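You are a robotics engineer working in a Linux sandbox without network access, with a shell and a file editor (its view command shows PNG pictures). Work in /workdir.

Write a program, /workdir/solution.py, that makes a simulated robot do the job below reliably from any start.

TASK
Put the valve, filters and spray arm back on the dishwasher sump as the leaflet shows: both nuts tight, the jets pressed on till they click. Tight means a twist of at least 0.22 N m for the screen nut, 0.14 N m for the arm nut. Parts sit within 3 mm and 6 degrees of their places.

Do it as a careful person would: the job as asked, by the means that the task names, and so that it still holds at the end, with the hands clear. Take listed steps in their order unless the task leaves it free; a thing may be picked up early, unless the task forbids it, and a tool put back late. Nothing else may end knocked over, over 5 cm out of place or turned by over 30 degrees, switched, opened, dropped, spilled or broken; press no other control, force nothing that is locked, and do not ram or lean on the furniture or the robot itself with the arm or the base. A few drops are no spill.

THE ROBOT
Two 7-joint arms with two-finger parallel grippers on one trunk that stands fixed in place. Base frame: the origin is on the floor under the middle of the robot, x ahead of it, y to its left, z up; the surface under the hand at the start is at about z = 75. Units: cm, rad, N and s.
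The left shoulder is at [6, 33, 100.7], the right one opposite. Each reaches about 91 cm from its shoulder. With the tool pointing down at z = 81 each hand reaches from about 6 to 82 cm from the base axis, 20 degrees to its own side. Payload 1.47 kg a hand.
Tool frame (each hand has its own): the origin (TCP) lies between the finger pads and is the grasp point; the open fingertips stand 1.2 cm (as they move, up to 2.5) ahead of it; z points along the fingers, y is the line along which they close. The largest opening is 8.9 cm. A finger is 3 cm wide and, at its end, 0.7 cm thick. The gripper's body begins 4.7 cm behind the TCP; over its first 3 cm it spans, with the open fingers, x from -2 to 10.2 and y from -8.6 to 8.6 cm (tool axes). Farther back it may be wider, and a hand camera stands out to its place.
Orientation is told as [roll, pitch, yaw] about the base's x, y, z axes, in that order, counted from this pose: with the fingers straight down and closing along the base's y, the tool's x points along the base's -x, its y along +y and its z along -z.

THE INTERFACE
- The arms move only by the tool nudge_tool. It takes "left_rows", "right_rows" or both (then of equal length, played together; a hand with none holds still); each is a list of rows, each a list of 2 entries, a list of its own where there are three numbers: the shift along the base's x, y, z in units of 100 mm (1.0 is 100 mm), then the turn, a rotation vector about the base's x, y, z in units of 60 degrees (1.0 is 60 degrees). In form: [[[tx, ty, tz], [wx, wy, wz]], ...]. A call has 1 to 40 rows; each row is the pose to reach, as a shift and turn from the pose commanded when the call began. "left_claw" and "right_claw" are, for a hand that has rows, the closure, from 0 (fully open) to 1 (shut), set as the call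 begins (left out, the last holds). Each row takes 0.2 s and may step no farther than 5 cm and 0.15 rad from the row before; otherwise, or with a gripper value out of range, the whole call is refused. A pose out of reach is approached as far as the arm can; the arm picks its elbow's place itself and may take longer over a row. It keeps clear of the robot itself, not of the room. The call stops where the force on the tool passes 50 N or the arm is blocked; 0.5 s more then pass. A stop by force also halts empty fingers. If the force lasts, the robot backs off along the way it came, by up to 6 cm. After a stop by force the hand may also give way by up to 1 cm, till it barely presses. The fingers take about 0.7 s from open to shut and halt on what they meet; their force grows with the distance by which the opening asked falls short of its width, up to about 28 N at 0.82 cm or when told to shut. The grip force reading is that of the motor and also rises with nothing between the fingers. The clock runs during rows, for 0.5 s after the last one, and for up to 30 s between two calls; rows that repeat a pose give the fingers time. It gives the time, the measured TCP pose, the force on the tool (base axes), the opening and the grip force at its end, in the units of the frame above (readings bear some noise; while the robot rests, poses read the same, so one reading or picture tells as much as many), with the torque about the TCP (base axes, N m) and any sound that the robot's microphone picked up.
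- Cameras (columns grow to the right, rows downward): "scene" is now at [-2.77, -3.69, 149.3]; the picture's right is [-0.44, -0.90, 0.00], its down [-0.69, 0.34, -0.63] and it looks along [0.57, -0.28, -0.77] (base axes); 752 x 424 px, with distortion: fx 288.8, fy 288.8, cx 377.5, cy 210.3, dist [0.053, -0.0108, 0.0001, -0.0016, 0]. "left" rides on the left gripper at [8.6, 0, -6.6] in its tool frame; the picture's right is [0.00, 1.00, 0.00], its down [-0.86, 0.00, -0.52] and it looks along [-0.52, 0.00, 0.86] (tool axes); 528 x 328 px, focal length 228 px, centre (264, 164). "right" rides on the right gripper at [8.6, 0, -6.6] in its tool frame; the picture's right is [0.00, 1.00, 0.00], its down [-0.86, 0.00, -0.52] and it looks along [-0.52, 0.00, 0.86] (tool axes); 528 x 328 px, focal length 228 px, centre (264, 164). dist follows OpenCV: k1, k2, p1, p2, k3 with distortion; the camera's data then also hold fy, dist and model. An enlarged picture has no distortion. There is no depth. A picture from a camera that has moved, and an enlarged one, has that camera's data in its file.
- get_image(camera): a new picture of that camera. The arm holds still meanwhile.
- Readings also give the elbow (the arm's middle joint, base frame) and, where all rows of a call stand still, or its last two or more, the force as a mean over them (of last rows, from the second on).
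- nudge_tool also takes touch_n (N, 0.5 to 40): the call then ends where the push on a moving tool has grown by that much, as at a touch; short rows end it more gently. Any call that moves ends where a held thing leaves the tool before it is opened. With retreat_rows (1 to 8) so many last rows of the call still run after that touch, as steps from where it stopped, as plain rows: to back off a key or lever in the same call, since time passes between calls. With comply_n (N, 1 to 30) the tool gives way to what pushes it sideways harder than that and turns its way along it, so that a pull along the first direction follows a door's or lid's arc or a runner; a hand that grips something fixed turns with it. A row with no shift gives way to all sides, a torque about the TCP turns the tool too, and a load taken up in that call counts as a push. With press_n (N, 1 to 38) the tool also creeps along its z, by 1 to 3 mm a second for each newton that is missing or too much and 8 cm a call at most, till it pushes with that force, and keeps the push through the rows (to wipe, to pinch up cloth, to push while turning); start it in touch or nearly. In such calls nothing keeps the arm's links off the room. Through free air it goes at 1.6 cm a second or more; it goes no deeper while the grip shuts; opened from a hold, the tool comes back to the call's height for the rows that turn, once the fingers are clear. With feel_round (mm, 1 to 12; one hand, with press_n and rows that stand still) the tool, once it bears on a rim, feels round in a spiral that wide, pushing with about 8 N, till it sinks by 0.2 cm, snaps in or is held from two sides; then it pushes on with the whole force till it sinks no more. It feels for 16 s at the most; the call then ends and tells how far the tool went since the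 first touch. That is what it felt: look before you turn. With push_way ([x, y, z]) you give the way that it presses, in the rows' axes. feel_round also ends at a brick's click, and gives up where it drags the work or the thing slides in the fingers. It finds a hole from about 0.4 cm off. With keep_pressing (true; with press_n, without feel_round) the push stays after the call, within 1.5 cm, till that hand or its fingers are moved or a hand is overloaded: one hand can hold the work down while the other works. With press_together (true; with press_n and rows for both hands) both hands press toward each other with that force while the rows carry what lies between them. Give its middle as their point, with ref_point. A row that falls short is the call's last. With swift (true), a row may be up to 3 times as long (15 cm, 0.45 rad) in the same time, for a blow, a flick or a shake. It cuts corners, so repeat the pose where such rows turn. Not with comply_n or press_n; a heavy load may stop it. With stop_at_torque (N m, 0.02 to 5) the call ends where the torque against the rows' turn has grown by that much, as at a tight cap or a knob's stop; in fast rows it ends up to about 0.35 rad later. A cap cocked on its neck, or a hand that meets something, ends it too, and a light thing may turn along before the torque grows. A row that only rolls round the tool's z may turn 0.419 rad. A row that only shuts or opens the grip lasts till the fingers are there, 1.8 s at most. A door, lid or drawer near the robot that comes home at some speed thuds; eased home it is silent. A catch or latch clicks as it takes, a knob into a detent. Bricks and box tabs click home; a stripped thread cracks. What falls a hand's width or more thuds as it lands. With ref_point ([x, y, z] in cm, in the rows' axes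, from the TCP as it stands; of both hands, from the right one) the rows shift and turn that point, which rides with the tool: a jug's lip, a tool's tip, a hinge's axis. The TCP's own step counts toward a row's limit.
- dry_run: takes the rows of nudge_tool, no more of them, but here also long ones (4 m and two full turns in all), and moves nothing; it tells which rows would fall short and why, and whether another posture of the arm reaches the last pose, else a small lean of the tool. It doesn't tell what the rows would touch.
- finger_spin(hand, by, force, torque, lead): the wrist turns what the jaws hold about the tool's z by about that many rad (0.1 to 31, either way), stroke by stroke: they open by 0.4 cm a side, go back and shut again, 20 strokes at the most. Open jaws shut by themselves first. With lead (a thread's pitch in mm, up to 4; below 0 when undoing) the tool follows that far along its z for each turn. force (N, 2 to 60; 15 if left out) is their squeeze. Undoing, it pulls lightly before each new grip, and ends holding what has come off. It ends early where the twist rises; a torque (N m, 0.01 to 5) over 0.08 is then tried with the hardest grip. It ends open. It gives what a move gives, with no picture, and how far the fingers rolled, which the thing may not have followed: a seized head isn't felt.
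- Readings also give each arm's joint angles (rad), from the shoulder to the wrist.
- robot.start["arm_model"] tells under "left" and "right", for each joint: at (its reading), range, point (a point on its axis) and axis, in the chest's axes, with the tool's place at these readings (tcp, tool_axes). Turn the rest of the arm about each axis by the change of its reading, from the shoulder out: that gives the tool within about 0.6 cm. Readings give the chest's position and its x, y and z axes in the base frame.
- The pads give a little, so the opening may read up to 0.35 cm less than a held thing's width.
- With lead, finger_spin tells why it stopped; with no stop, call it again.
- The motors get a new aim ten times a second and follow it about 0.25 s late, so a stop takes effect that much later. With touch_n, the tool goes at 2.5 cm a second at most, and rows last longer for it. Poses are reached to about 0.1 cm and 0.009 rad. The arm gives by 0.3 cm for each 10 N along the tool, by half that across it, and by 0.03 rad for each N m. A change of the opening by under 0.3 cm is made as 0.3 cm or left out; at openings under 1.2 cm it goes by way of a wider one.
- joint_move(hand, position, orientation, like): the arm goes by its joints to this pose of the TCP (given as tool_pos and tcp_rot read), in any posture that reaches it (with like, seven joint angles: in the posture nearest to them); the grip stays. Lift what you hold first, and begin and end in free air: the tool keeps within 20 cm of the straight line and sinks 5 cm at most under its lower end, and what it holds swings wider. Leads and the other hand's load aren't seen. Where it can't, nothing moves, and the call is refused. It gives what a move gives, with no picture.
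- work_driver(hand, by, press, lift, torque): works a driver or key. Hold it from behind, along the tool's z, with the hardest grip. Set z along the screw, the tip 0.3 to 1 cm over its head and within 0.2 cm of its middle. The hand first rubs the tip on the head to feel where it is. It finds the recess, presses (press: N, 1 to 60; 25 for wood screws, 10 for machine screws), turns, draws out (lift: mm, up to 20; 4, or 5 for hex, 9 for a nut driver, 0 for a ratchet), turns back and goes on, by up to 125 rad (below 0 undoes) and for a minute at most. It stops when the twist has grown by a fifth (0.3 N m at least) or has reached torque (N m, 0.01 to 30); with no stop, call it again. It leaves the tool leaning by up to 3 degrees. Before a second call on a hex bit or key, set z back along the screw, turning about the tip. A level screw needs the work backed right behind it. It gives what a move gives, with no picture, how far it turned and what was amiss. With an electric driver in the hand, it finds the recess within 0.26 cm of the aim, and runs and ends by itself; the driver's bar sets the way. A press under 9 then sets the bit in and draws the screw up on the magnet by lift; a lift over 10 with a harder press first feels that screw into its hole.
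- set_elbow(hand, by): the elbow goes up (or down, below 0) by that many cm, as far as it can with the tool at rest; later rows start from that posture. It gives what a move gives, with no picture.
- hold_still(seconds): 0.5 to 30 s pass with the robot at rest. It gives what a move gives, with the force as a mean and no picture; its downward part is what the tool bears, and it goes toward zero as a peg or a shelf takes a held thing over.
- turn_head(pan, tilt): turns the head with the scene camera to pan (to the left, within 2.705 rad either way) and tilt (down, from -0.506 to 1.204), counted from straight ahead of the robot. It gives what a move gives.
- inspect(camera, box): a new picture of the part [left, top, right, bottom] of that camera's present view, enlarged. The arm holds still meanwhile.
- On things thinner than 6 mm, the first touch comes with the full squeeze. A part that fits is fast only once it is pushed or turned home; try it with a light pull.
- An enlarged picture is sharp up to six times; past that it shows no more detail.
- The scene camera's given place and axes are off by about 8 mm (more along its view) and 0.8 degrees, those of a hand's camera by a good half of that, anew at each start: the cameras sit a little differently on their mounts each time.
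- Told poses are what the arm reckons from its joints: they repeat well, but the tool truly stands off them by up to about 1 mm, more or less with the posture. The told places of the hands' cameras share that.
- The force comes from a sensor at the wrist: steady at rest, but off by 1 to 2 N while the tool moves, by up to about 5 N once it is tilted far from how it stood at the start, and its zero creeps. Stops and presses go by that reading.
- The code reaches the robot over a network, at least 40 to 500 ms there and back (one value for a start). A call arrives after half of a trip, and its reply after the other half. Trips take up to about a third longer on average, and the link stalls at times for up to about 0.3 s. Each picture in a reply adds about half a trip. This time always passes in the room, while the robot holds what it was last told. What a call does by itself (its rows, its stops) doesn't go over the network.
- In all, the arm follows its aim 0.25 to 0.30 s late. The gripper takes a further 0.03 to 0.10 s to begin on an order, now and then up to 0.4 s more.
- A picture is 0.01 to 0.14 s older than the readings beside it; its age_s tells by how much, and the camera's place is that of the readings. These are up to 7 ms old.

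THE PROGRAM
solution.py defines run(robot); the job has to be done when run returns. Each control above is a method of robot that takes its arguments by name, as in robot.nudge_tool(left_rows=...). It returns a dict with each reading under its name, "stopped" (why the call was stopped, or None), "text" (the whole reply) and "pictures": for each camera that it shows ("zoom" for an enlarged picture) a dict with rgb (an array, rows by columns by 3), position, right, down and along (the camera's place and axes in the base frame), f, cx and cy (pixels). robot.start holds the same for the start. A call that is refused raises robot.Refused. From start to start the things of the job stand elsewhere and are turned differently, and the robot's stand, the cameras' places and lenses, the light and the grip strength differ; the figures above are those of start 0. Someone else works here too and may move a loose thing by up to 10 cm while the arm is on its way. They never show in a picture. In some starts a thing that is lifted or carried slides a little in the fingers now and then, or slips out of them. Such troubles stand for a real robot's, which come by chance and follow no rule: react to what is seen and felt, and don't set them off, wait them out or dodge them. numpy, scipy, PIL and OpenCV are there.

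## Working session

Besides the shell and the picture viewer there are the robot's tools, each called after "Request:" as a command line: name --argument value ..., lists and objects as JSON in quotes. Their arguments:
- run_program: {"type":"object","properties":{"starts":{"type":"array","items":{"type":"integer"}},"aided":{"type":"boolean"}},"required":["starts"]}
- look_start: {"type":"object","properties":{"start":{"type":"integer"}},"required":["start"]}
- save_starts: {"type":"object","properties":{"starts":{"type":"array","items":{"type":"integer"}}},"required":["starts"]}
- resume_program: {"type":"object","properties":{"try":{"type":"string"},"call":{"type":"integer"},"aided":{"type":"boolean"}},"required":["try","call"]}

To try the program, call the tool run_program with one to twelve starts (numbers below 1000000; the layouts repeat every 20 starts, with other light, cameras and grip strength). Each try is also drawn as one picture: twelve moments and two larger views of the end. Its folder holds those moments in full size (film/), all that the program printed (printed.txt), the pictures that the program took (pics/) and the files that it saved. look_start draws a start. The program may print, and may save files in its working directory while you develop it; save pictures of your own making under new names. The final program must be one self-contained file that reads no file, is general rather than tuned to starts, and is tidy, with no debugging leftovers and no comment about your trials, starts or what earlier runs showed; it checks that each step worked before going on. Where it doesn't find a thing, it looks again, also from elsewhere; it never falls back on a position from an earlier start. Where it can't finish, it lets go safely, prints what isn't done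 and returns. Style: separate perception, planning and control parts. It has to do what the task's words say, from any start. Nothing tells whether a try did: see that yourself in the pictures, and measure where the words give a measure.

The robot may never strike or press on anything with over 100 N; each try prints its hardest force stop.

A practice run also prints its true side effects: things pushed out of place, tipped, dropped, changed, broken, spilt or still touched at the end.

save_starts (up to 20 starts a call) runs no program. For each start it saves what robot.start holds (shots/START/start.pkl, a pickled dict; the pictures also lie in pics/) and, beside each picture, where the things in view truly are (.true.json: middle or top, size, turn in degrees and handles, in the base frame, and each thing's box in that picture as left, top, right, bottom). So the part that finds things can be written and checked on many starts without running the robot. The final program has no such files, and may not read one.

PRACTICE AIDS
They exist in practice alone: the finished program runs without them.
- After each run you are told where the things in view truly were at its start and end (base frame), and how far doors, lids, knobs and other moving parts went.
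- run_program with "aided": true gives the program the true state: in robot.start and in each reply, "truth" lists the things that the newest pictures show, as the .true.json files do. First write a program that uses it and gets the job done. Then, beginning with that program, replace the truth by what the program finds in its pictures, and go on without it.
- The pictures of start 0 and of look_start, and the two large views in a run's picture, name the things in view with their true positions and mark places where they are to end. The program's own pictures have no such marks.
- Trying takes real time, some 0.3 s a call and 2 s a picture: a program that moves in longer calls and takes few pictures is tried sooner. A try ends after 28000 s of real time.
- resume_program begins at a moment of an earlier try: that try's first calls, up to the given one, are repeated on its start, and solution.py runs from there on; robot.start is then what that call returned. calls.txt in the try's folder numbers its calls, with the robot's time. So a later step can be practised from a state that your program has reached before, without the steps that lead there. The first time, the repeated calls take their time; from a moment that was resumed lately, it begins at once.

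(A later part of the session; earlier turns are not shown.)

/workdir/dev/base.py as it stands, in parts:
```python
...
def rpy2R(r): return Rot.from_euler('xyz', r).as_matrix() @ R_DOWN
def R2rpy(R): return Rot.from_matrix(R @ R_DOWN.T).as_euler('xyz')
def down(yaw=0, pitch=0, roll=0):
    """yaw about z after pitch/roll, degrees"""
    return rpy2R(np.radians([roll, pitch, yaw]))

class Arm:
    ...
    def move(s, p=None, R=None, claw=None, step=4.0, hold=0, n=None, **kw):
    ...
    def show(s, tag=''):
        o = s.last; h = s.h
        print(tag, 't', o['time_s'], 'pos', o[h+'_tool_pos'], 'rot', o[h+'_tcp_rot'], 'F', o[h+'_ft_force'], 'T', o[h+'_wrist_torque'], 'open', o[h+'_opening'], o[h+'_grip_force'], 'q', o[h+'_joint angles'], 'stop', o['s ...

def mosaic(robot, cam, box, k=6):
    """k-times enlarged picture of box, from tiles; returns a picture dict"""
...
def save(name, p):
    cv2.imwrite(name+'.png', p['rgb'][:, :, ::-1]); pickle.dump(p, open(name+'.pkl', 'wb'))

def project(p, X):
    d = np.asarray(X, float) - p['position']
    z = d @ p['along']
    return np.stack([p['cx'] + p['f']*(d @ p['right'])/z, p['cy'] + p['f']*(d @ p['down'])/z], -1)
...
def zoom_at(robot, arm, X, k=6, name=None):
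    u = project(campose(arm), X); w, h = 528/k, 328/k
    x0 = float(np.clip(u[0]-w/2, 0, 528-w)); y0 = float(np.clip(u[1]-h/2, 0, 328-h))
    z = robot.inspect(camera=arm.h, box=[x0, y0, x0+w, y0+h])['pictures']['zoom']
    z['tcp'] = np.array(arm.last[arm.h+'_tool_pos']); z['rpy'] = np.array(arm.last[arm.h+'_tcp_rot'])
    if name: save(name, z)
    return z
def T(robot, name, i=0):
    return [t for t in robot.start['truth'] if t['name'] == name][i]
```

Request:
run_program --starts '[5]' --aided true

```text
start 5: the program ran to its end; ended at 64 s after 37 calls; force stops 0; side effects: none; picture: runs/005_start5/film.png
truly, at the start (base frame, cm): check valve middle [37.5, -18.4, 76.3], turned -58.0 degrees; filter screen middle [84.4, -32.8, 75.9], turned -84.0 degrees; fine filter middle [44.4, -27.7, 77.8], turned 112.0 degrees; coarse filter middle [33.9, -24.4, 78.0], turned 159.0 degrees; thrust ring middle [36.4, -36.2, 75.4], turned -120.0 degrees; spray arm middle [66.6, -15.4, 76.1], turned -177.0 degrees; thrust ring middle [23.2, -10.5, 75.4], turned -38.0 degrees; screen nut middle [38.8, -54.2, 75.9], turned 24.0 degrees; arm nut middle [50.2, -46.8, 76.0], turned -95.0 degrees; spray jet middle [39.9, -13.1, 75.7], turned -92.0 degrees; spray jet middle [45.8, -19.1, 75.7], turned -43.0 degrees; dishwasher leaflet middle [68.0, -61.9, 88.3], turned 178.0 degrees; dishwasher sump middle [62.0, -32.2, 81.4], turned -180.0 degrees
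truly, at the end (base frame, cm): check valve middle [37.5, -18.4, 76.3], turned -58.0 degrees; filter screen middle [84.4, -32.8, 75.9], turned -84.0 degrees; fine filter middle [44.4, -27.7, 77.8], turned 112.0 degrees; coarse filter middle [33.9, -24.4, 78.0], turned 159.0 degrees; thrust ring middle [36.4, -36.2, 75.4], turned -120.0 degrees; spray arm middle [66.6, -15.4, 76.1], turned -177.0 degrees; screen nut middle [38.8, -54.2, 75.9], turned 24.0 degrees; arm nut middle [50.2, -46.8, 76.0], turned -95.0 degrees; spray jet middle [39.9, -13.1, 75.7], turned -92.0 degrees; spray jet middle [45.8, -19.1, 75.7], turned -43.0 degrees; dishwasher sump middle [62.0, -32.2, 81.4], turned -180.0 degrees; dishwasher leaflet middle [68.0, -61.9, 88.3], turned 178.0 degrees
 t 9.2 pos [42.04, -12.0, 116.04] rot [0.496, 0.002, 1.372] F [0.2, -0.8, 0.1] T [0.11, 0.0, -0.05] open 8.88 0.1 q [-0.511, 0.393, 1.192, 1.236, 0.024, 2.073, 2.491] stop None
0 t 11.3 pos [42.03, -12.03, 116.01] rot [0.496, 0.002, 1.37] F [0.0, -0.5, 0.5] T [0.06, -0.05, -0.03] open 8.88 0.0 q [-0.513, 0.393, 1.19, 1.237, 0.024, 2.072, 2.491] stop None
1 t 14.6 pos [42.03, -12.03, 116.01] rot [0.496, 0.002, 1.37] F [0.1, -0.6, 0.4] T [0.08, -0.04, -0.04] open 0.0 21.8 q [-0.513, 0.393, 1.19, 1.237, 0.024, 2.072, 2.491] stop None
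 t 19.1 pos [42.04, -12.0, 116.04] rot [-0.004, -0.496, 2.945] F [0.3, -0.2, 0.3] T [0.02, 0.01, -0.01] open 0.0 22.2 q [-0.607, 0.668, 1.607, 1.232, -0.227, 2.096, 1.166] stop None
0 t 21.8 pos [42.05, -12.01, 116.02] rot [-0.004, -0.496, 2.943] F [0.4, -0.6, 0.4] T [0.07, 0.02, -0.03] open 8.88 0.1 q [-0.607, 0.668, 1.606, 1.232, -0.227, 2.096, 1.166] stop None
0.3 t 24.4 pos [42.05, -12.01, 116.02] rot [-0.003, -0.497, 2.943] F [0.4, -0.5, 0.4] T [0.07, 0.02, -0.03] open 6.16 0.1 q [-0.607, 0.668, 1.606, 1.232, -0.227, 2.096, 1.166] stop None
0.55 t 27.1 pos [42.05, -12.01, 116.02] rot [-0.004, -0.496, 2.943] F [0.3, -0.4, 0.5] T [0.06, -0.01, -0.02] open 3.95 0.0 q [-0.607, 0.668, 1.606, 1.232, -0.227, 2.096, 1.166] stop None
0.8 t 29.8 pos [42.05, -12.01, 116.02] rot [-0.004, -0.497, 2.943] F [0.4, -0.4, 0.4] T [0.06, 0.01, -0.02] open 1.79 0.0 q [-0.607, 0.668, 1.606, 1.232, -0.227, 2.096, 1.166] stop None
1 t 32.5 pos [42.05, -12.01, 116.02] rot [-0.004, -0.496, 2.942] F [0.4, -0.5, 0.5] T [0.07, 0.01, -0.03] open 0.0 22.5 q [-0.607, 0.668, 1.606, 1.232, -0.227, 2.096, 1.166] stop None
 t 36.0 pos [49.98, -35.01, 112.0] rot [0.0, 0.002, 1.567] F [0.1, -0.1, 0.4] T [0.0, -0.01, 0.01] open 8.88 0.0 q [-1.709, 0.435, 1.979, 1.709, -0.398, 1.611, 1.866] stop None
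 t 39.5 pos [50.03, -37.98, 111.94] rot [0.0, 0.0, 0.002] F [-0.2, -0.1, 0.5] T [0.01, -0.03, 0.0] open 8.88 0.1 q [-2.887, 0.112, 2.801, 1.719, -0.037, 1.527, 3.06] stop None
0 8.88 0.0
0.1 8.01 0.0
0.2 7.08 0.0
0.3 6.19 0.2
0.4 5.29 0.0
0.5 4.48 0.0
0.6 3.61 0.1
0.7 2.69 0.1
0.8 1.79 0.1
0.9 0.81 0.0
1 0.0 22.8
 t 62.8 pos [49.66, -38.12, 111.84] rot [-0.002, -0.009, -0.016] F [0.0, -0.1, 0.3] T [0.02, -0.01, 0.01] open 8.88 0.1 q [-3.046, 0.127, 2.948, 1.747, -0.026, 1.513, 3.061] stop None
```

```bash
cd /workdir && cat > dev/g.py <<'E'
import sys; sys.path.insert(0,'dev')
from base import *
out=[]
for n in ['g_90_0','g_90_1','g_180_0','g_180_0.3','g_180_0.55','g_180_1']:
    p=pickle.load(open(f'runs/005_start5/{n}.pkl','rb'))
    R=rpy2R(p['rpy']); t=np.array(p['tcp'])
    s=20
    a=(np.arange(24*s)/s-12); z=(np.arange(22*s)/s-18)
    A,Z=np.meshgrid(a,z)
    X=np.stack([A,0*A,Z],-1) if '_90' in n else np.stack([0*A,A,Z],-1)
    u=project(p,X@R.T+t).astype(np.float32)
    im=cv2.remap(p['rgb'][:,:,::-1],u[...,0],u[...,1],cv2.INTER_CUBIC)
    im=(255*(im/255.)**0.55).astype(np.uint8)
    for k in range(-12,13,2):
        cv2.line(im,((k+12)*s,0),((k+12)*s,22*s),(0,255,0) if k==0 else (160,120,0),1); cv2.putText(im,str(k),((k+12)*s+2,12),0,0.4,(0,255,255))
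    for k in range(-18,5,2):
        cv2.line(im,(0,(k+18)*s),(24*s,(k+18)*s),(0,255,0) if k==0 else (160,120,0),1); cv2.putText(im,str(k),(2,(k+18)*s-2),0,0.4,(0,255,255))
    out.append(im)
cv2.imwrite('pics/g.png',np.vstack([np.hstack(out[:3]),np.hstack(out[3:])]))
E
python3 dev/g.py
```

```text
(no output)
```

View /workdir/pics/g.png

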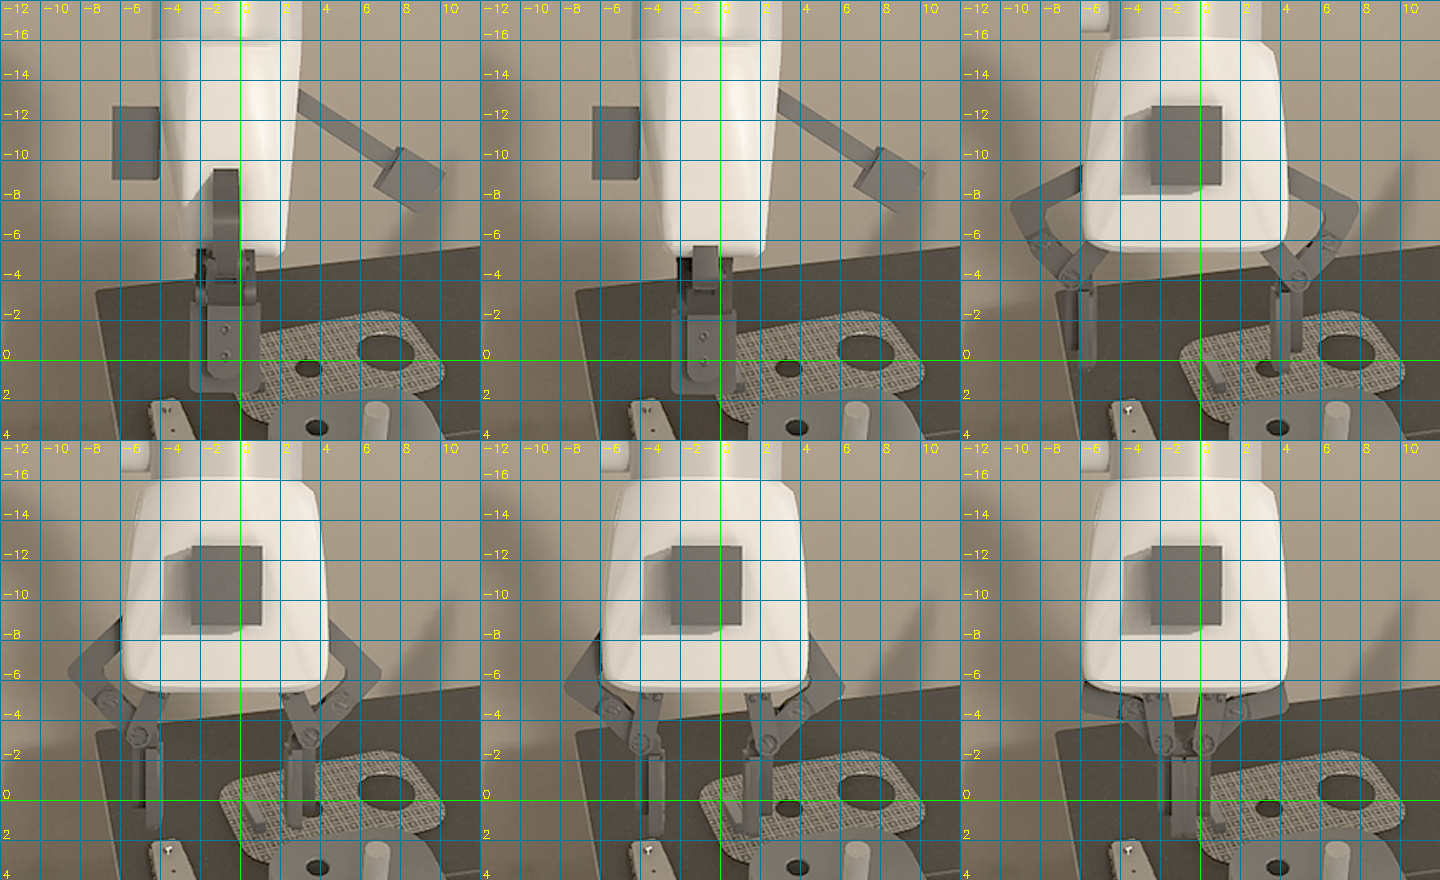

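View /workdir/runs/005_start5/step5.png

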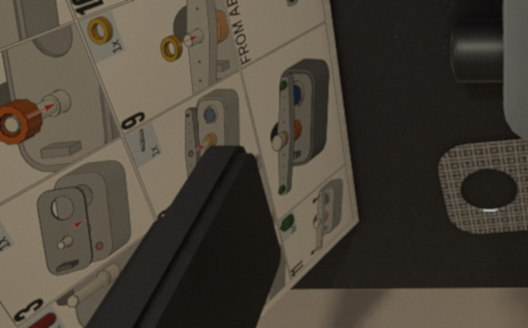

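```bash
cd /workdir && cat >> dev/base.py <<'E'

class Kin:
    def __init__(s, start, hand):
        m = start['arm_model'][hand]
        s.at = np.array(m['at']); s.lim = np.array(m['range'])
        C = np.array(start['chest axes']).T; c = np.array(start['chest position'])
        s.pts = np.array(m['point']) @ C.T + c; s.ax = np.array(m['axis']) @ C.T
        s.ax /= np.linalg.norm(s.ax, axis=1)[:, None]
        s.p0 = C @ m['tcp'] + c; s.R0 = Rot.from_matrix(C @ np.array(m['tool_axes']).T).as_matrix()
        s.side = 1 if hand == 'right' else -1
    def fk(s, q):
        R = np.eye(3); t = np.zeros(3); P = []; A = []
        for i in range(7):
            P.append(R @ s.pts[i] + t); A.append(R @ s.ax[i])
            Ri = cv2.Rodrigues(s.ax[i]*(q[i]-s.at[i]))[0]
            t = t + R @ (s.pts[i] - Ri @ s.pts[i]); R = R @ Ri
        return R @ s.p0 + t, R @ s.R0, np.array(P), np.array(A)
    def ik(s, p, R, q0=None):
        d = p - s.pts[0]; head = np.arctan2(d[1], d[0])
        yaw = np.arctan2(-R[1, 0], -R[0, 0])
        q7 = np.pi - (yaw-head) % (2*np.pi)
        pref = np.array([s.side*head, 0.4, 0, 1.3, 0, 1.0, s.side*q7])
        q = pref.copy() if q0 is None else np.array(q0, float)
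        for it in range(150):
            pp, RR, P, A = s.fk(q)
            e = np.r_[p-pp, 20*cv2.Rodrigues(R @ RR.T)[0].ravel()]
            J = np.vstack([np.cross(A, pp-P).T, 20*A.T])
            Ji = J.T @ np.linalg.inv(J @ J.T + (0.05+0.3*np.linalg.norm(e))*np.eye(6))
            z = np.zeros(7); z[2] = -q[2]
            dq = Ji @ e + 0.5*(z - Ji @ (J @ z))
            q = np.clip(q + dq*min(1, 0.4/max(1e-9, np.abs(dq).max())), s.lim[:, 0]+0.03, s.lim[:, 1]-0.03)
            if np.linalg.norm(e) < 0.01 and np.abs(dq).max() < 2e-3: break
        return q, np.linalg.norm(e)
def jmove(arm, p, R):
    if not hasattr(arm, 'kin'): arm.kin = Kin(arm.r.start, arm.h)
    q, e = arm.kin.ik(np.array(p, float), R)
    out = arm.r.joint_move(hand=arm.h, position=[float(v) for v in p], orientation=R2rpy(R).tolist(), like=q.tolist())
    arm.last = out; arm.p = np.array(p, float); arm.R = R
    return out, q, e
E
cat > dev/k.py <<'E'
import sys; sys.path.insert(0,'dev')
from base import *
d=pickle.load(open('shots/5/start.pkl','rb'))
K=Kin(d,'right')
np.set_printoptions(precision=3,suppress=True)
p,R,_,_=K.fk([-0.607, 0.668, 1.607, 1.232, -0.227, 2.096, 1.166]); print(p,R2rpy(R))
for p,R in [([62,-30,100],down(180)),([62,-30,100],down(45)),([30,-15,78],down(180)),([25,-10,78],down(180)),([27,-37,78],down(180)),([27,-37,100],down(180)),([75,-25,84],down(180)),([78,-25,84],down(180)),([75,-25,95],down(180)),([69,-25,100],down(180))]:
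    t=time.time();q,e=K.ik(np.array(p,float),R); print(p,q,round(e,3),K.fk(q)[2][3],time.time()-t)
for tilt in (0,10,20,30,40,50,60):
    for z in (77.5,88):
        best=None
        for x in np.arange(70,98,0.5):
            q,e=K.ik(np.array([x,-33,z]),down(180,tilt))
            if e<0.05: best=(x,q)
        print(tilt,z,best)
E
python3 dev/k.py
```

```text
[ 42.03  -11.969 116.046] [-0.004 -0.495  2.944]
[62, -30, 100] [ 0.054  0.292 -0.     1.575  0.     1.275  0.054] 0.0 [ 19.436 -32.288 127.254] 0.0024003982543945312
[62, -30, 100] [ 0.054  0.292 -0.     1.575  0.     1.275  2.41 ] 0.0 [ 19.441 -32.29  127.251] 0.0018143653869628906
[30, -15, 78] [ 0.644 -0.147  0.     2.852 -0.     0.436  0.644] 0.0 [  6.731 -32.47  130.45 ] 0.002495288848876953
[25, -10, 78] [ 0.881 -0.152  0.     2.858 -0.     0.436  0.881] 0.0 [  6.484 -32.437 130.455] 0.002768278121948242
[27, -37, 78] [-0.188 -0.508 -0.     3.129 -0.     0.507 -0.188] 0.812 [ -3.483 -31.208 128.852] 0.05184221267700195
[27, -37, 100] [-0.188 -0.971  0.     2.676  0.     1.437 -0.188] 0.0 [-14.834 -29.052 121.574] 0.002798795700073242
[75, -25, 84] [ 0.116  0.961 -0.     0.961  0.     1.22   0.116] 0.0 [ 32.853 -29.893 113.176] 0.002110719680786133
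[78, -25, 84] [ 0.111  1.292 -0.     0.363  0.001  1.486  0.111] 0.516 [ 35.437 -29.736 103.735] 0.05360007286071777
[75, -25, 95] [ 0.116  1.015 -0.     0.55   0.     1.577  0.116] 0.001 [ 33.475 -29.82  111.717] 0.002561330795288086
[69, -25, 100] [ 0.126  0.601 -0.     1.114  0.     1.427  0.127] 0.001 [ 26.731 -30.374 121.903] 0.0016837120056152344
0 77.5 (np.float64(78.5), array([ 0.   ,  1.371, -0.   ,  0.4  ,  0.   ,  1.37 ,  0.   ]))
0 88 (np.float64(77.0), array([ 0.   ,  1.091, -0.   ,  0.615,  0.   ,  1.437,  0.   ]))
10 77.5 (np.float64(82.5), array([ 0.   ,  1.32 , -0.   ,  0.543,  0.   ,  1.105,  0.   ]))
10 88 (np.float64(81.5), array([ 0.   ,  1.122, -0.   ,  0.605,  0.   ,  1.24 ,  0.   ]))
20 77.5 (np.float64(86.0), array([ 0.   ,  1.31 , -0.   ,  0.63 , -0.   ,  0.853,  0.   ]))
20 88 (np.float64(86.0), array([ 0.   ,  1.271, -0.   ,  0.401,  0.   ,  1.12 ,  0.   ]))
30 77.5 (np.float64(89.5), array([ 0.   ,  1.429, -0.   ,  0.494, -0.   ,  0.694,  0.   ]))
30 88 (np.float64(89.5), array([ 0.   ,  1.249, -0.   ,  0.528, -0.   ,  0.841,  0.   ]))
40 77.5 (np.float64(91.5), array([ 0.   ,  1.412, -0.   ,  0.629, -0.   ,  0.402,  0.   ]))
40 88 (np.float64(92.5), array([ 0.   ,  1.324, -0.   ,  0.491, -0.   ,  0.628,  0.   ]))
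50 77.5 (np.float64(93.0), array([ 0.   ,  1.489, -0.   ,  0.603, -0.   ,  0.177,  0.001]))
50 88 (np.float64(94.5), array([ 0.   ,  1.366, -0.   ,  0.528, -0.   ,  0.376,  0.001]))
60 77.5 (np.float64(93.5), array([ 0.   ,  1.587, -0.001,  0.546,  0.   , -0.039,  0.001]))
60 88 (np.float64(95.5), array([ 0.   ,  1.417, -0.   ,  0.555, -0.   ,  0.122,  0.001]))
```

```bash
cd /workdir && cat > dev/x1.py <<'E'
def run(robot):
    L = Arm(robot,'left'); A = Arm(robot,'right')
    L.move([35,30,112], down(0))
    A.move([45,-35,112], down(30))
    jmove(A,[55,-30,105],down(45)); A.show()
    sx,sy=62,-30
    F={'well':[sx-5.5,sy,81],'post':[sx+2,sy,86],'hole':[sx+9,sy+3,81]}
    i=0
    for p,R in [([62,-30,96],down(y)) for y in (45,135,225,315)]+[([60,-30,104],down(180)),([62,-30,98],down(180,25)),([62,-30,98],down(90,25)),([60,-30,98],down(270,20))]:
        jmove(A,p,R); A.show()
        for k,X in F.items(): zoom_at(robot,A,X,{'well':3.5,'post':4,'hole':6}[k],f'b_{i}_{k}')
        i+=1
    jmove(A,[60,-35,105],down(250,-25)); A.show()
    zoom_at(robot, A, [52,-63,95], 3, 'step5')
    jmove(A,[74,-32,100],down(180,45)); A.show()
    save('scr0',mosaic(robot,'right',[120,20,400,220],3))
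    jmove(A,[84,-28,92],down(180,45)); A.show()
    save('scr1',mosaic(robot,'right',[60,0,460,240],3))
    jmove(A,[60,-20,105],down(180)); A.show()
    for j,x in enumerate((53.6,66.6,76)):
        jmove(A,[min(x,72),-15.4,92],down(150)); zoom_at(robot,A,[x if j<2 else 79.6,-15.4,77],4,f'arm{j}')
    for n,ii in (('check valve',0),('spray jet',0),('fine filter',0),('coarse filter',0),('thrust ring',0),('screen nut',0),('arm nut',0)):
        t=T(robot,n,ii); c=np.array(t['centre'])
        jmove(A,[*A.p[:2],100],A.R)
        for j,(yaw,pit,h) in enumerate(((180,0,10),(100,0,10),(180,-25,7))):
            if n=='arm nut': yaw=yaw-60; h+=4
            try:
                jmove(A,c+[0,0,h+t['size'][2]/2],down(yaw,pit))
            except Exception as e: print(n,e); continue
            zoom_at(robot,A,c,6 if t['size'][0]<4.5 else 3.5,f"p_{n.replace(' ','_')}_{j}")
E
cat dev/base.py dev/x1.py > solution.py
```

```text
(no output)
```

Request:
run_program --starts '[5]' --aided true

```text
start 5: the program ran to its end; ended at 135 s after 108 calls; force stops 0; side effects: none; picture: runs/006_start5/film.png
truly, at the start (base frame, cm): check valve middle [37.5, -18.4, 76.3], turned -58.0 degrees; filter screen middle [84.4, -32.8, 75.9], turned -84.0 degrees; fine filter middle [44.4, -27.7, 77.8], turned 112.0 degrees; coarse filter middle [33.9, -24.4, 78.0], turned 159.0 degrees; thrust ring middle [36.4, -36.2, 75.4], turned -120.0 degrees; spray arm middle [66.6, -15.4, 76.1], turned -177.0 degrees; thrust ring middle [23.2, -10.5, 75.4], turned -38.0 degrees; screen nut middle [38.8, -54.2, 75.9], turned 24.0 degrees; arm nut middle [50.2, -46.8, 76.0], turned -95.0 degrees; spray jet middle [39.9, -13.1, 75.7], turned -92.0 degrees; spray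 jet middle [45.8, -19.1, 75.7], turned -43.0 degrees; dishwasher leaflet middle [68.0, -61.9, 88.3], turned 178.0 degrees; dishwasher sump middle [62.0, -32.2, 81.4], turned -180.0 degrees
truly, at the end (base frame, cm): check valve middle [37.5, -18.4, 76.3], turned -58.0 degrees; filter screen middle [84.4, -32.8, 75.9], turned -84.0 degrees; fine filter middle [44.4, -27.7, 77.8], turned 112.0 degrees; coarse filter middle [33.9, -24.4, 78.0], turned 159.0 degrees; thrust ring middle [36.4, -36.2, 75.4], turned -120.0 degrees; spray arm middle [66.6, -15.4, 76.1], turned -177.0 degrees; thrust ring middle [23.2, -10.5, 75.4], turned -38.0 degrees; screen nut middle [38.8, -54.2, 75.9], turned 24.0 degrees; arm nut middle [50.2, -46.5, 76.0], turned -90.0 degrees; spray jet middle [39.9, -13.1, 75.7], turned -92.0 degrees; spray jet middle [45.8, -19.1, 75.7], turned -43.0 degrees; dishwasher sump middle [62.0, -32.2, 81.4], turned -180.0 degrees; dishwasher leaflet middle [78.5, -57.4, 88.3], turned 163.0 degrees
 t 6.9 pos [55.0, -29.99, 104.94] rot [0.0, 0.0, 0.787] F [0.0, 0.1, -0.1] T [-0.02, -0.02, 0.01] open 8.88 0.1 q [-0.117, 0.04, 0.183, 1.759, -0.009, 1.344, 2.423] stop None
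 t 8.2 pos [62.03, -30.0, 95.93] rot [0.004, 0.002, 0.785] F [0.1, 0.1, 0.0] T [-0.01, 0.0, 0.0] open 8.88 0.0 q [0.063, 0.314, -0.012, 1.658, 0.005, 1.173, 2.405] stop None
 t 12.3 pos [62.04, -30.0, 95.97] rot [0.002, 0.002, 2.358] F [0.2, 0.0, 0.2] T [0.0, 0.01, 0.02] open 8.88 0.0 q [0.044, 0.312, 0.014, 1.663, -0.009, 1.168, 0.843] stop None
 t 16.4 pos [62.01, -29.97, 95.95] rot [-0.002, -0.003, -2.354] F [0.2, -0.1, 0.0] T [0.02, 0.04, 0.01] open 8.88 0.0 q [0.023, 0.312, 0.038, 1.662, -0.014, 1.171, -0.724] stop None
 t 20.5 pos [62.0, -30.02, 96.03] rot [-0.002, -0.002, -0.784] F [0.1, 0.0, -0.2] T [0.01, 0.0, 0.01] open 8.88 0.0 q [-0.009, 0.309, 0.073, 1.665, -0.028, 1.166, -2.286] stop None
 t 25.5 pos [59.97, -30.03, 104.05] rot [-0.002, 0.005, 3.138] F [-0.2, -0.3, 0.0] T [0.06, -0.02, 0.0] open 8.88 0.1 q [0.11, 0.208, -0.065, 1.574, 0.014, 1.353, 0.049] stop None
 t 28.8 pos [62.02, -30.05, 97.99] rot [-0.002, 0.436, 3.138] F [0.3, 0.1, 0.2] T [-0.02, 0.05, 0.01] open 8.88 0.1 q [0.122, 0.028, -0.065, 2.135, -0.042, 0.545, 0.093] stop None
 t 33.2 pos [62.02, -29.96, 97.96] rot [-0.002, 0.438, 1.566] F [-0.4, -0.7, 0.6] T [0.13, -0.06, 0.04] open 8.88 0.1 q [0.244, 0.365, -0.026, 1.566, -0.429, 1.337, 1.923] stop None
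 t 39.7 pos [59.99, -30.04, 97.99] rot [-0.001, 0.349, -1.571] F [0.7, -0.2, 0.1] T [0.03, 0.08, 0.04] open 8.88 0.0 q [-0.14, 0.244, 0.063, 1.724, 0.354, 1.223, -1.778] stop None
 t 42.9 pos [59.97, -34.92, 104.99] rot [0.002, -0.435, -1.922] F [-0.2, -0.3, 0.5] T [0.08, -0.05, 0.01] open 8.88 0.1 q [0.157, 0.374, -0.026, 1.339, -0.374, 1.635, -1.072] stop None
 t 46.0 pos [74.01, -31.97, 100.01] rot [0.002, 0.784, -3.136] F [-0.3, 0.1, -0.2] T [0.0, -0.06, 0.01] open 8.88 0.0 q [0.051, 0.293, -0.037, 1.944, -0.01, 0.12, 0.024] stop None
 t 49.4 pos [83.99, -27.99, 92.02] rot [0.002, 0.782, -3.138] F [0.2, 0.3, 0.5] T [-0.03, 0.05, -0.02] open 8.88 0.1 q [0.068, 0.735, -0.019, 1.487, -0.206, 0.141, 0.25] stop None
 t 55.9 pos [59.96, -19.96, 105.08] rot [0.002, 0.005, -3.138] F [0.3, 0.0, 0.6] T [0.0, 0.03, 0.0] open 8.88 0.0 q [0.227, 0.265, 0.014, 1.468, -0.005, 1.403, 0.237] stop None
```

```bash
cd /workdir && cat > dev/sheet.py <<'E'
import sys,cv2,numpy as np,os
out,cols,scale=sys.argv[1],int(sys.argv[2]),float(sys.argv[3])
ims=[]
for f in sys.argv[4:]:
    im=cv2.imread(f)
    if im is None: continue
    W,H=int(528*scale),int(328*scale)
    s=min(W/im.shape[1],H/im.shape[0])
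    im=cv2.resize(im,None,fx=s,fy=s,interpolation=cv2.INTER_AREA)
    c=np.zeros((H,W,3),np.uint8); c[:im.shape[0],:im.shape[1]]=im[:H,:W]
    cv2.putText(c,os.path.basename(f)[:-4],(3,12),0,0.4,(0,255,255),1)
    ims.append(c)
while len(ims)%cols: ims.append(np.zeros_like(ims[0]))
cv2.imwrite(out,np.vstack([np.hstack(ims[i:i+cols]) for i in range(0,len(ims),cols)]))
E
cd runs/006_start5; python3 ../../dev/sheet.py ../../pics/a.png 4 0.75 p_*.png arm?.png;  python3 ../../dev/sheet.py ../../pics/b.png 4 0.7 b_[0157]_*.png step5.png scr0.png
```

```text
(no output)
```

View /workdir/pics/a.png

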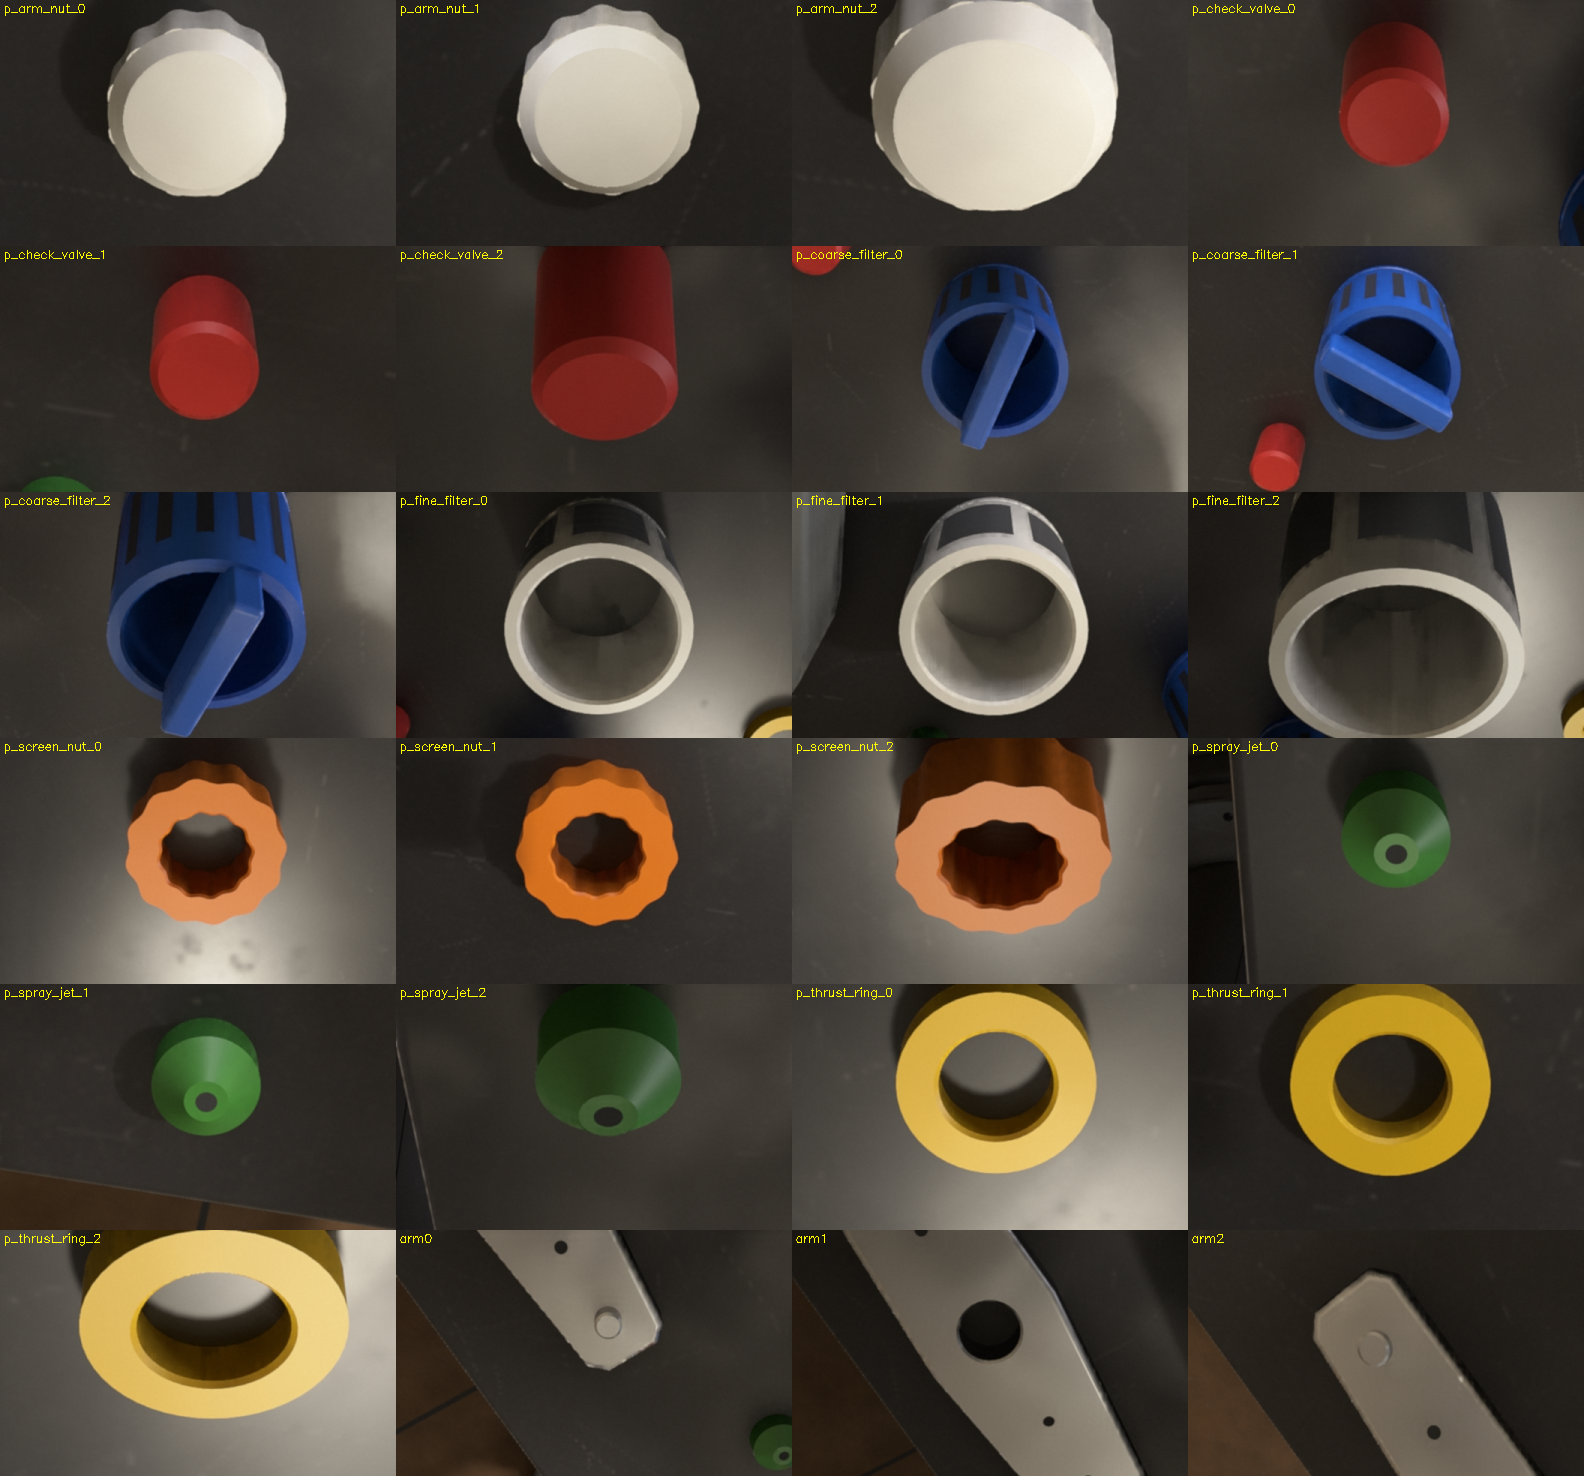

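View /workdir/pics/b.png

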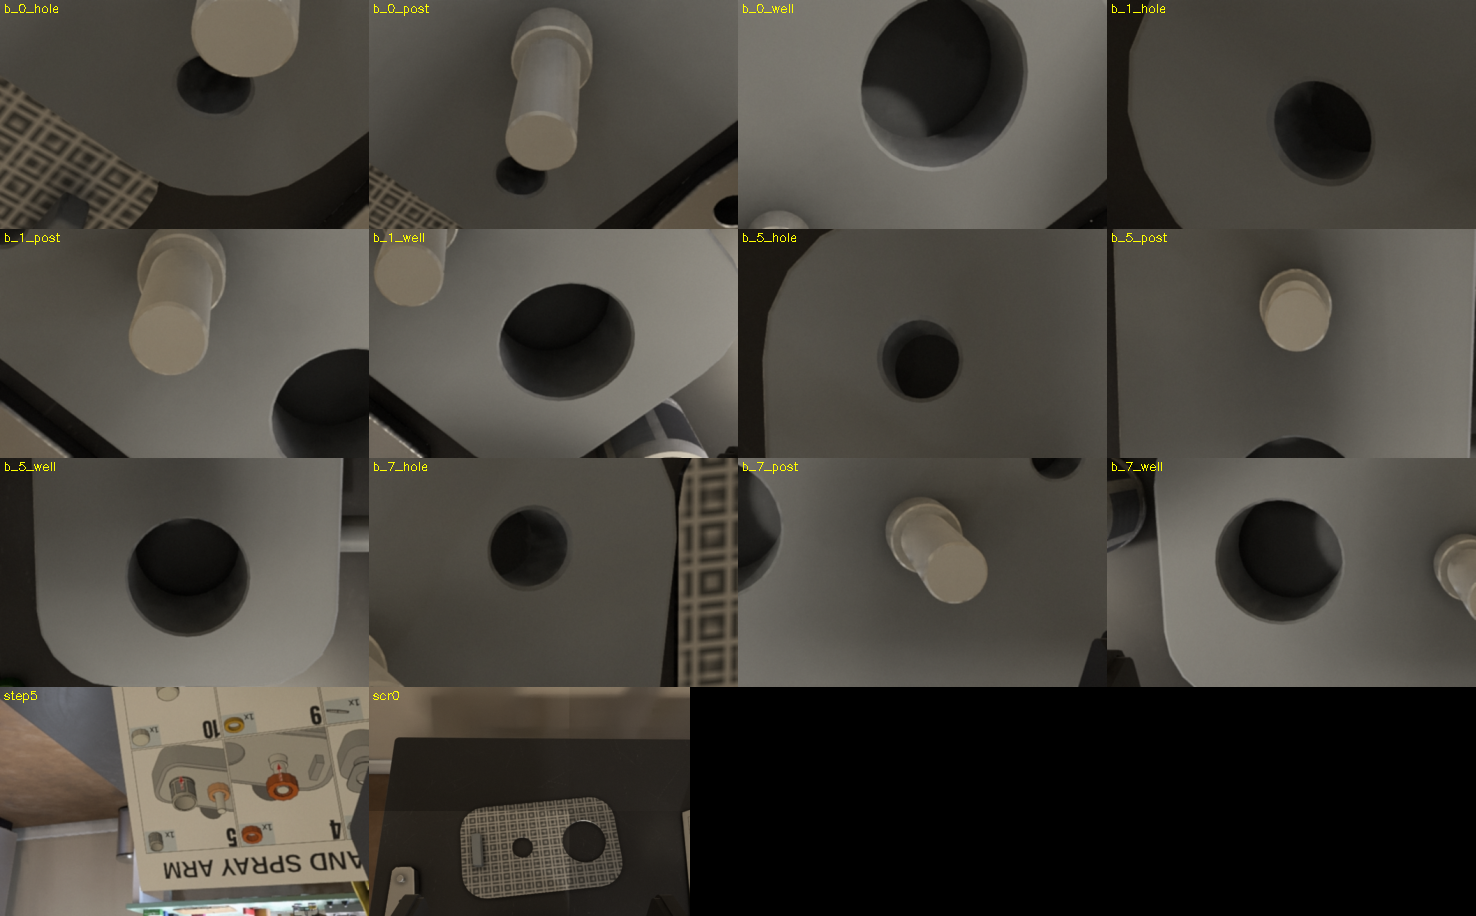

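View /workdir/runs/006_start5/scr1.png

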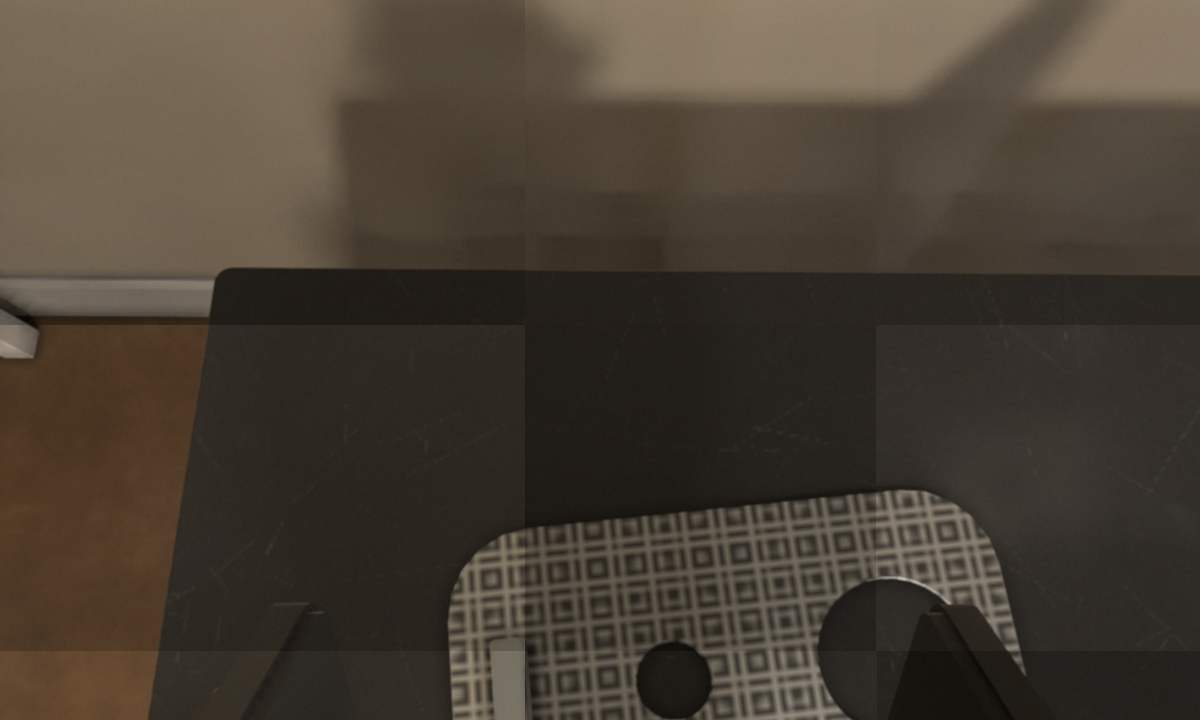

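```bash
cd /workdir && cat > dev/vis0.py <<'E'
import numpy as np, cv2, pickle
from scipy.optimize import least_squares
from scipy import ndimage
def rodr(w): return cv2.Rodrigues(np.asarray(w,float))[0]
class View:
    def __init__(s,p,name=''):
        s.name=name
        s.rgb=p['rgb']; s.f=p['f']; s.c=np.array([p['cx'],p['cy']])-0.5
        s.R=np.column_stack([p['right'],p['down'],p['along']]); s.t=np.array(p['position'],float)
        s.img=cv2.GaussianBlur(np.sqrt(s.rgb.astype(np.float32)+4),(0,0),1.0)
    def pose(s,m): return s.R@rodr(m[3:]), s.t+s.R@m[:3]
    def proj(s,X,m):
        R,t=s.pose(m); d=(X-t)@R
        return s.c+s.f*d[...,:2]/d[...,2:]
    def back(s,uv,z,m):
        R,t=s.pose(m); uv=np.asarray(uv,float)
        d=np.concatenate([(uv-s.c)/s.f,np.ones(uv.shape[:-1]+(1,))],-1)@R.T
        return t+d*((z-t[2])/d[...,2:])
    def edges(s,uv,n,rng,sig=None):
        k=np.arange(-rng-2,rng+2.01,0.5); tg=np.stack([-n[:,1],n[:,0]],1)
        pr=0
        for a in(-2,0,2):
            P=(uv+a*tg)[:,None]+k[None,:,None]*n[:,None]
            pr=pr+cv2.remap(s.img,P[...,0].astype(np.float32),P[...,1].astype(np.float32),cv2.INTER_LINEAR,borderMode=cv2.BORDER_REPLICATE)/3
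        g=np.linalg.norm(pr[:,4:]-pr[:,:-4],axis=2)/2; kk=k[2:-2]
        pk=(g[:,1:-1]>=g[:,:-2])&(g[:,1:-1]>g[:,2:])
        sc=np.where(pk,g[:,1:-1]*np.exp(-0.5*(kk[1:-1]/(sig or rng))**2),0); i=sc.argmax(1)+1; r=np.arange(len(i))
        a,b,c=g[r,i-1],g[r,i],g[r,i+1]
        off=kk[i]+0.5*np.clip(0.5*(a-c)/np.minimum(a-2*b+c,-1e-6),-1,1)
        H,W=s.img.shape[:2]
        ok=(sc.max(1)>0.05)&(uv[:,0]>3)&(uv[:,0]<W-4)&(uv[:,1]>3)&(uv[:,1]<H-4)
        return uv+off[:,None]*n,ok,b
def circ(c,r,th): return np.asarray(c)+r*np.stack([np.cos(th),np.sin(th),0*th],1)
def load(f): return View(pickle.load(open(f,'rb')),f.split('/')[-1][:-4])
def rect(v,c,z,m,half,s):
    a=(np.arange(int(2*half*s))+0.5)/s-half
    X,Y=np.meshgrid(a,-a); P=np.stack([X+c[0],Y+c[1],0*X+z],-1)
    u=v.proj(P,m).astype(np.float32)
    return cv2.remap(v.rgb,u[...,0],u[...,1],cv2.INTER_CUBIC)
E
cat > dev/ba0.py <<'E'
import sys; sys.path.insert(0,'dev')
from vis0 import *
np.set_printoptions(precision=3,suppress=True,linewidth=160)
D='runs/006_start5/'
# coarse: centroid of post top / ring top etc by hand-free thresholds
import glob
obs=[]
def blob(v,mask):
    n,l,st,ce=cv2.connectedComponentsWithStats(mask.astype(np.uint8)); i=1+st[1:,4].argmax(); return l==i
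for j in range(3):
    v=load(D+f'p_spray_jet_{j}.pkl'); r=v.rgb.astype(int)
    g=blob(v,(r[...,1]>r[...,0]*1.15)&(r[...,1]>r[...,2]*1.2)&(r[...,1]>45)); h=blob(v,ndimage.binary_opening(ndimage.binary_fill_holes(g)&~g,iterations=2))
    obs.append((v,0,np.array(ndimage.center_of_mass(h))[::-1]))
for i in range(8):
    v=load(D+f'b_{i}_well.pkl')
    im=cv2.GaussianBlur(v.rgb.mean(2),(0,0),2); 
    print(i,v.f)
def res(x):
    return np.concatenate([v.proj(x[6:9],x[:6])-u for v,k,u in obs]+[x[:3]*2,x[3:6]*100,(x[6:9]-[39.9,-13.1,76.5])*50])
x=least_squares(res,np.r_[np.zeros(6),39.9,-13.1,76.5]).x; print(x,res(x))
m=x[:6]
rows=[]
for k,c,z,half in(('well',[56.5,-30],80.4,4),('post',[64,-30],87.8,2),('hole',[71,-27],80.4,2)):
    rows.append(np.hstack([rect(load(D+f'b_{i}_{k}.pkl'),c,z,m,half,100/half) for i in range(8)]))
cv2.imwrite('pics/a.png',(255*(np.vstack(rows)[...,::-1]/255)**0.7).astype(np.uint8))
E
python3 dev/ba0.py
```

```text
0 796.9
1 797.3
2 797.3
3 796.9
4 797.3
5 797.3
6 797.3
7 796.9
[ -0.324   0.449   0.031  -0.004   0.01   -0.002  39.975 -13.109  76.5  ] [-1.301  1.233  1.654 -1.178 -0.279 -0.024 -0.648  0.898  0.062 -0.442  1.011 -0.188  3.745 -0.468  0.008]
```

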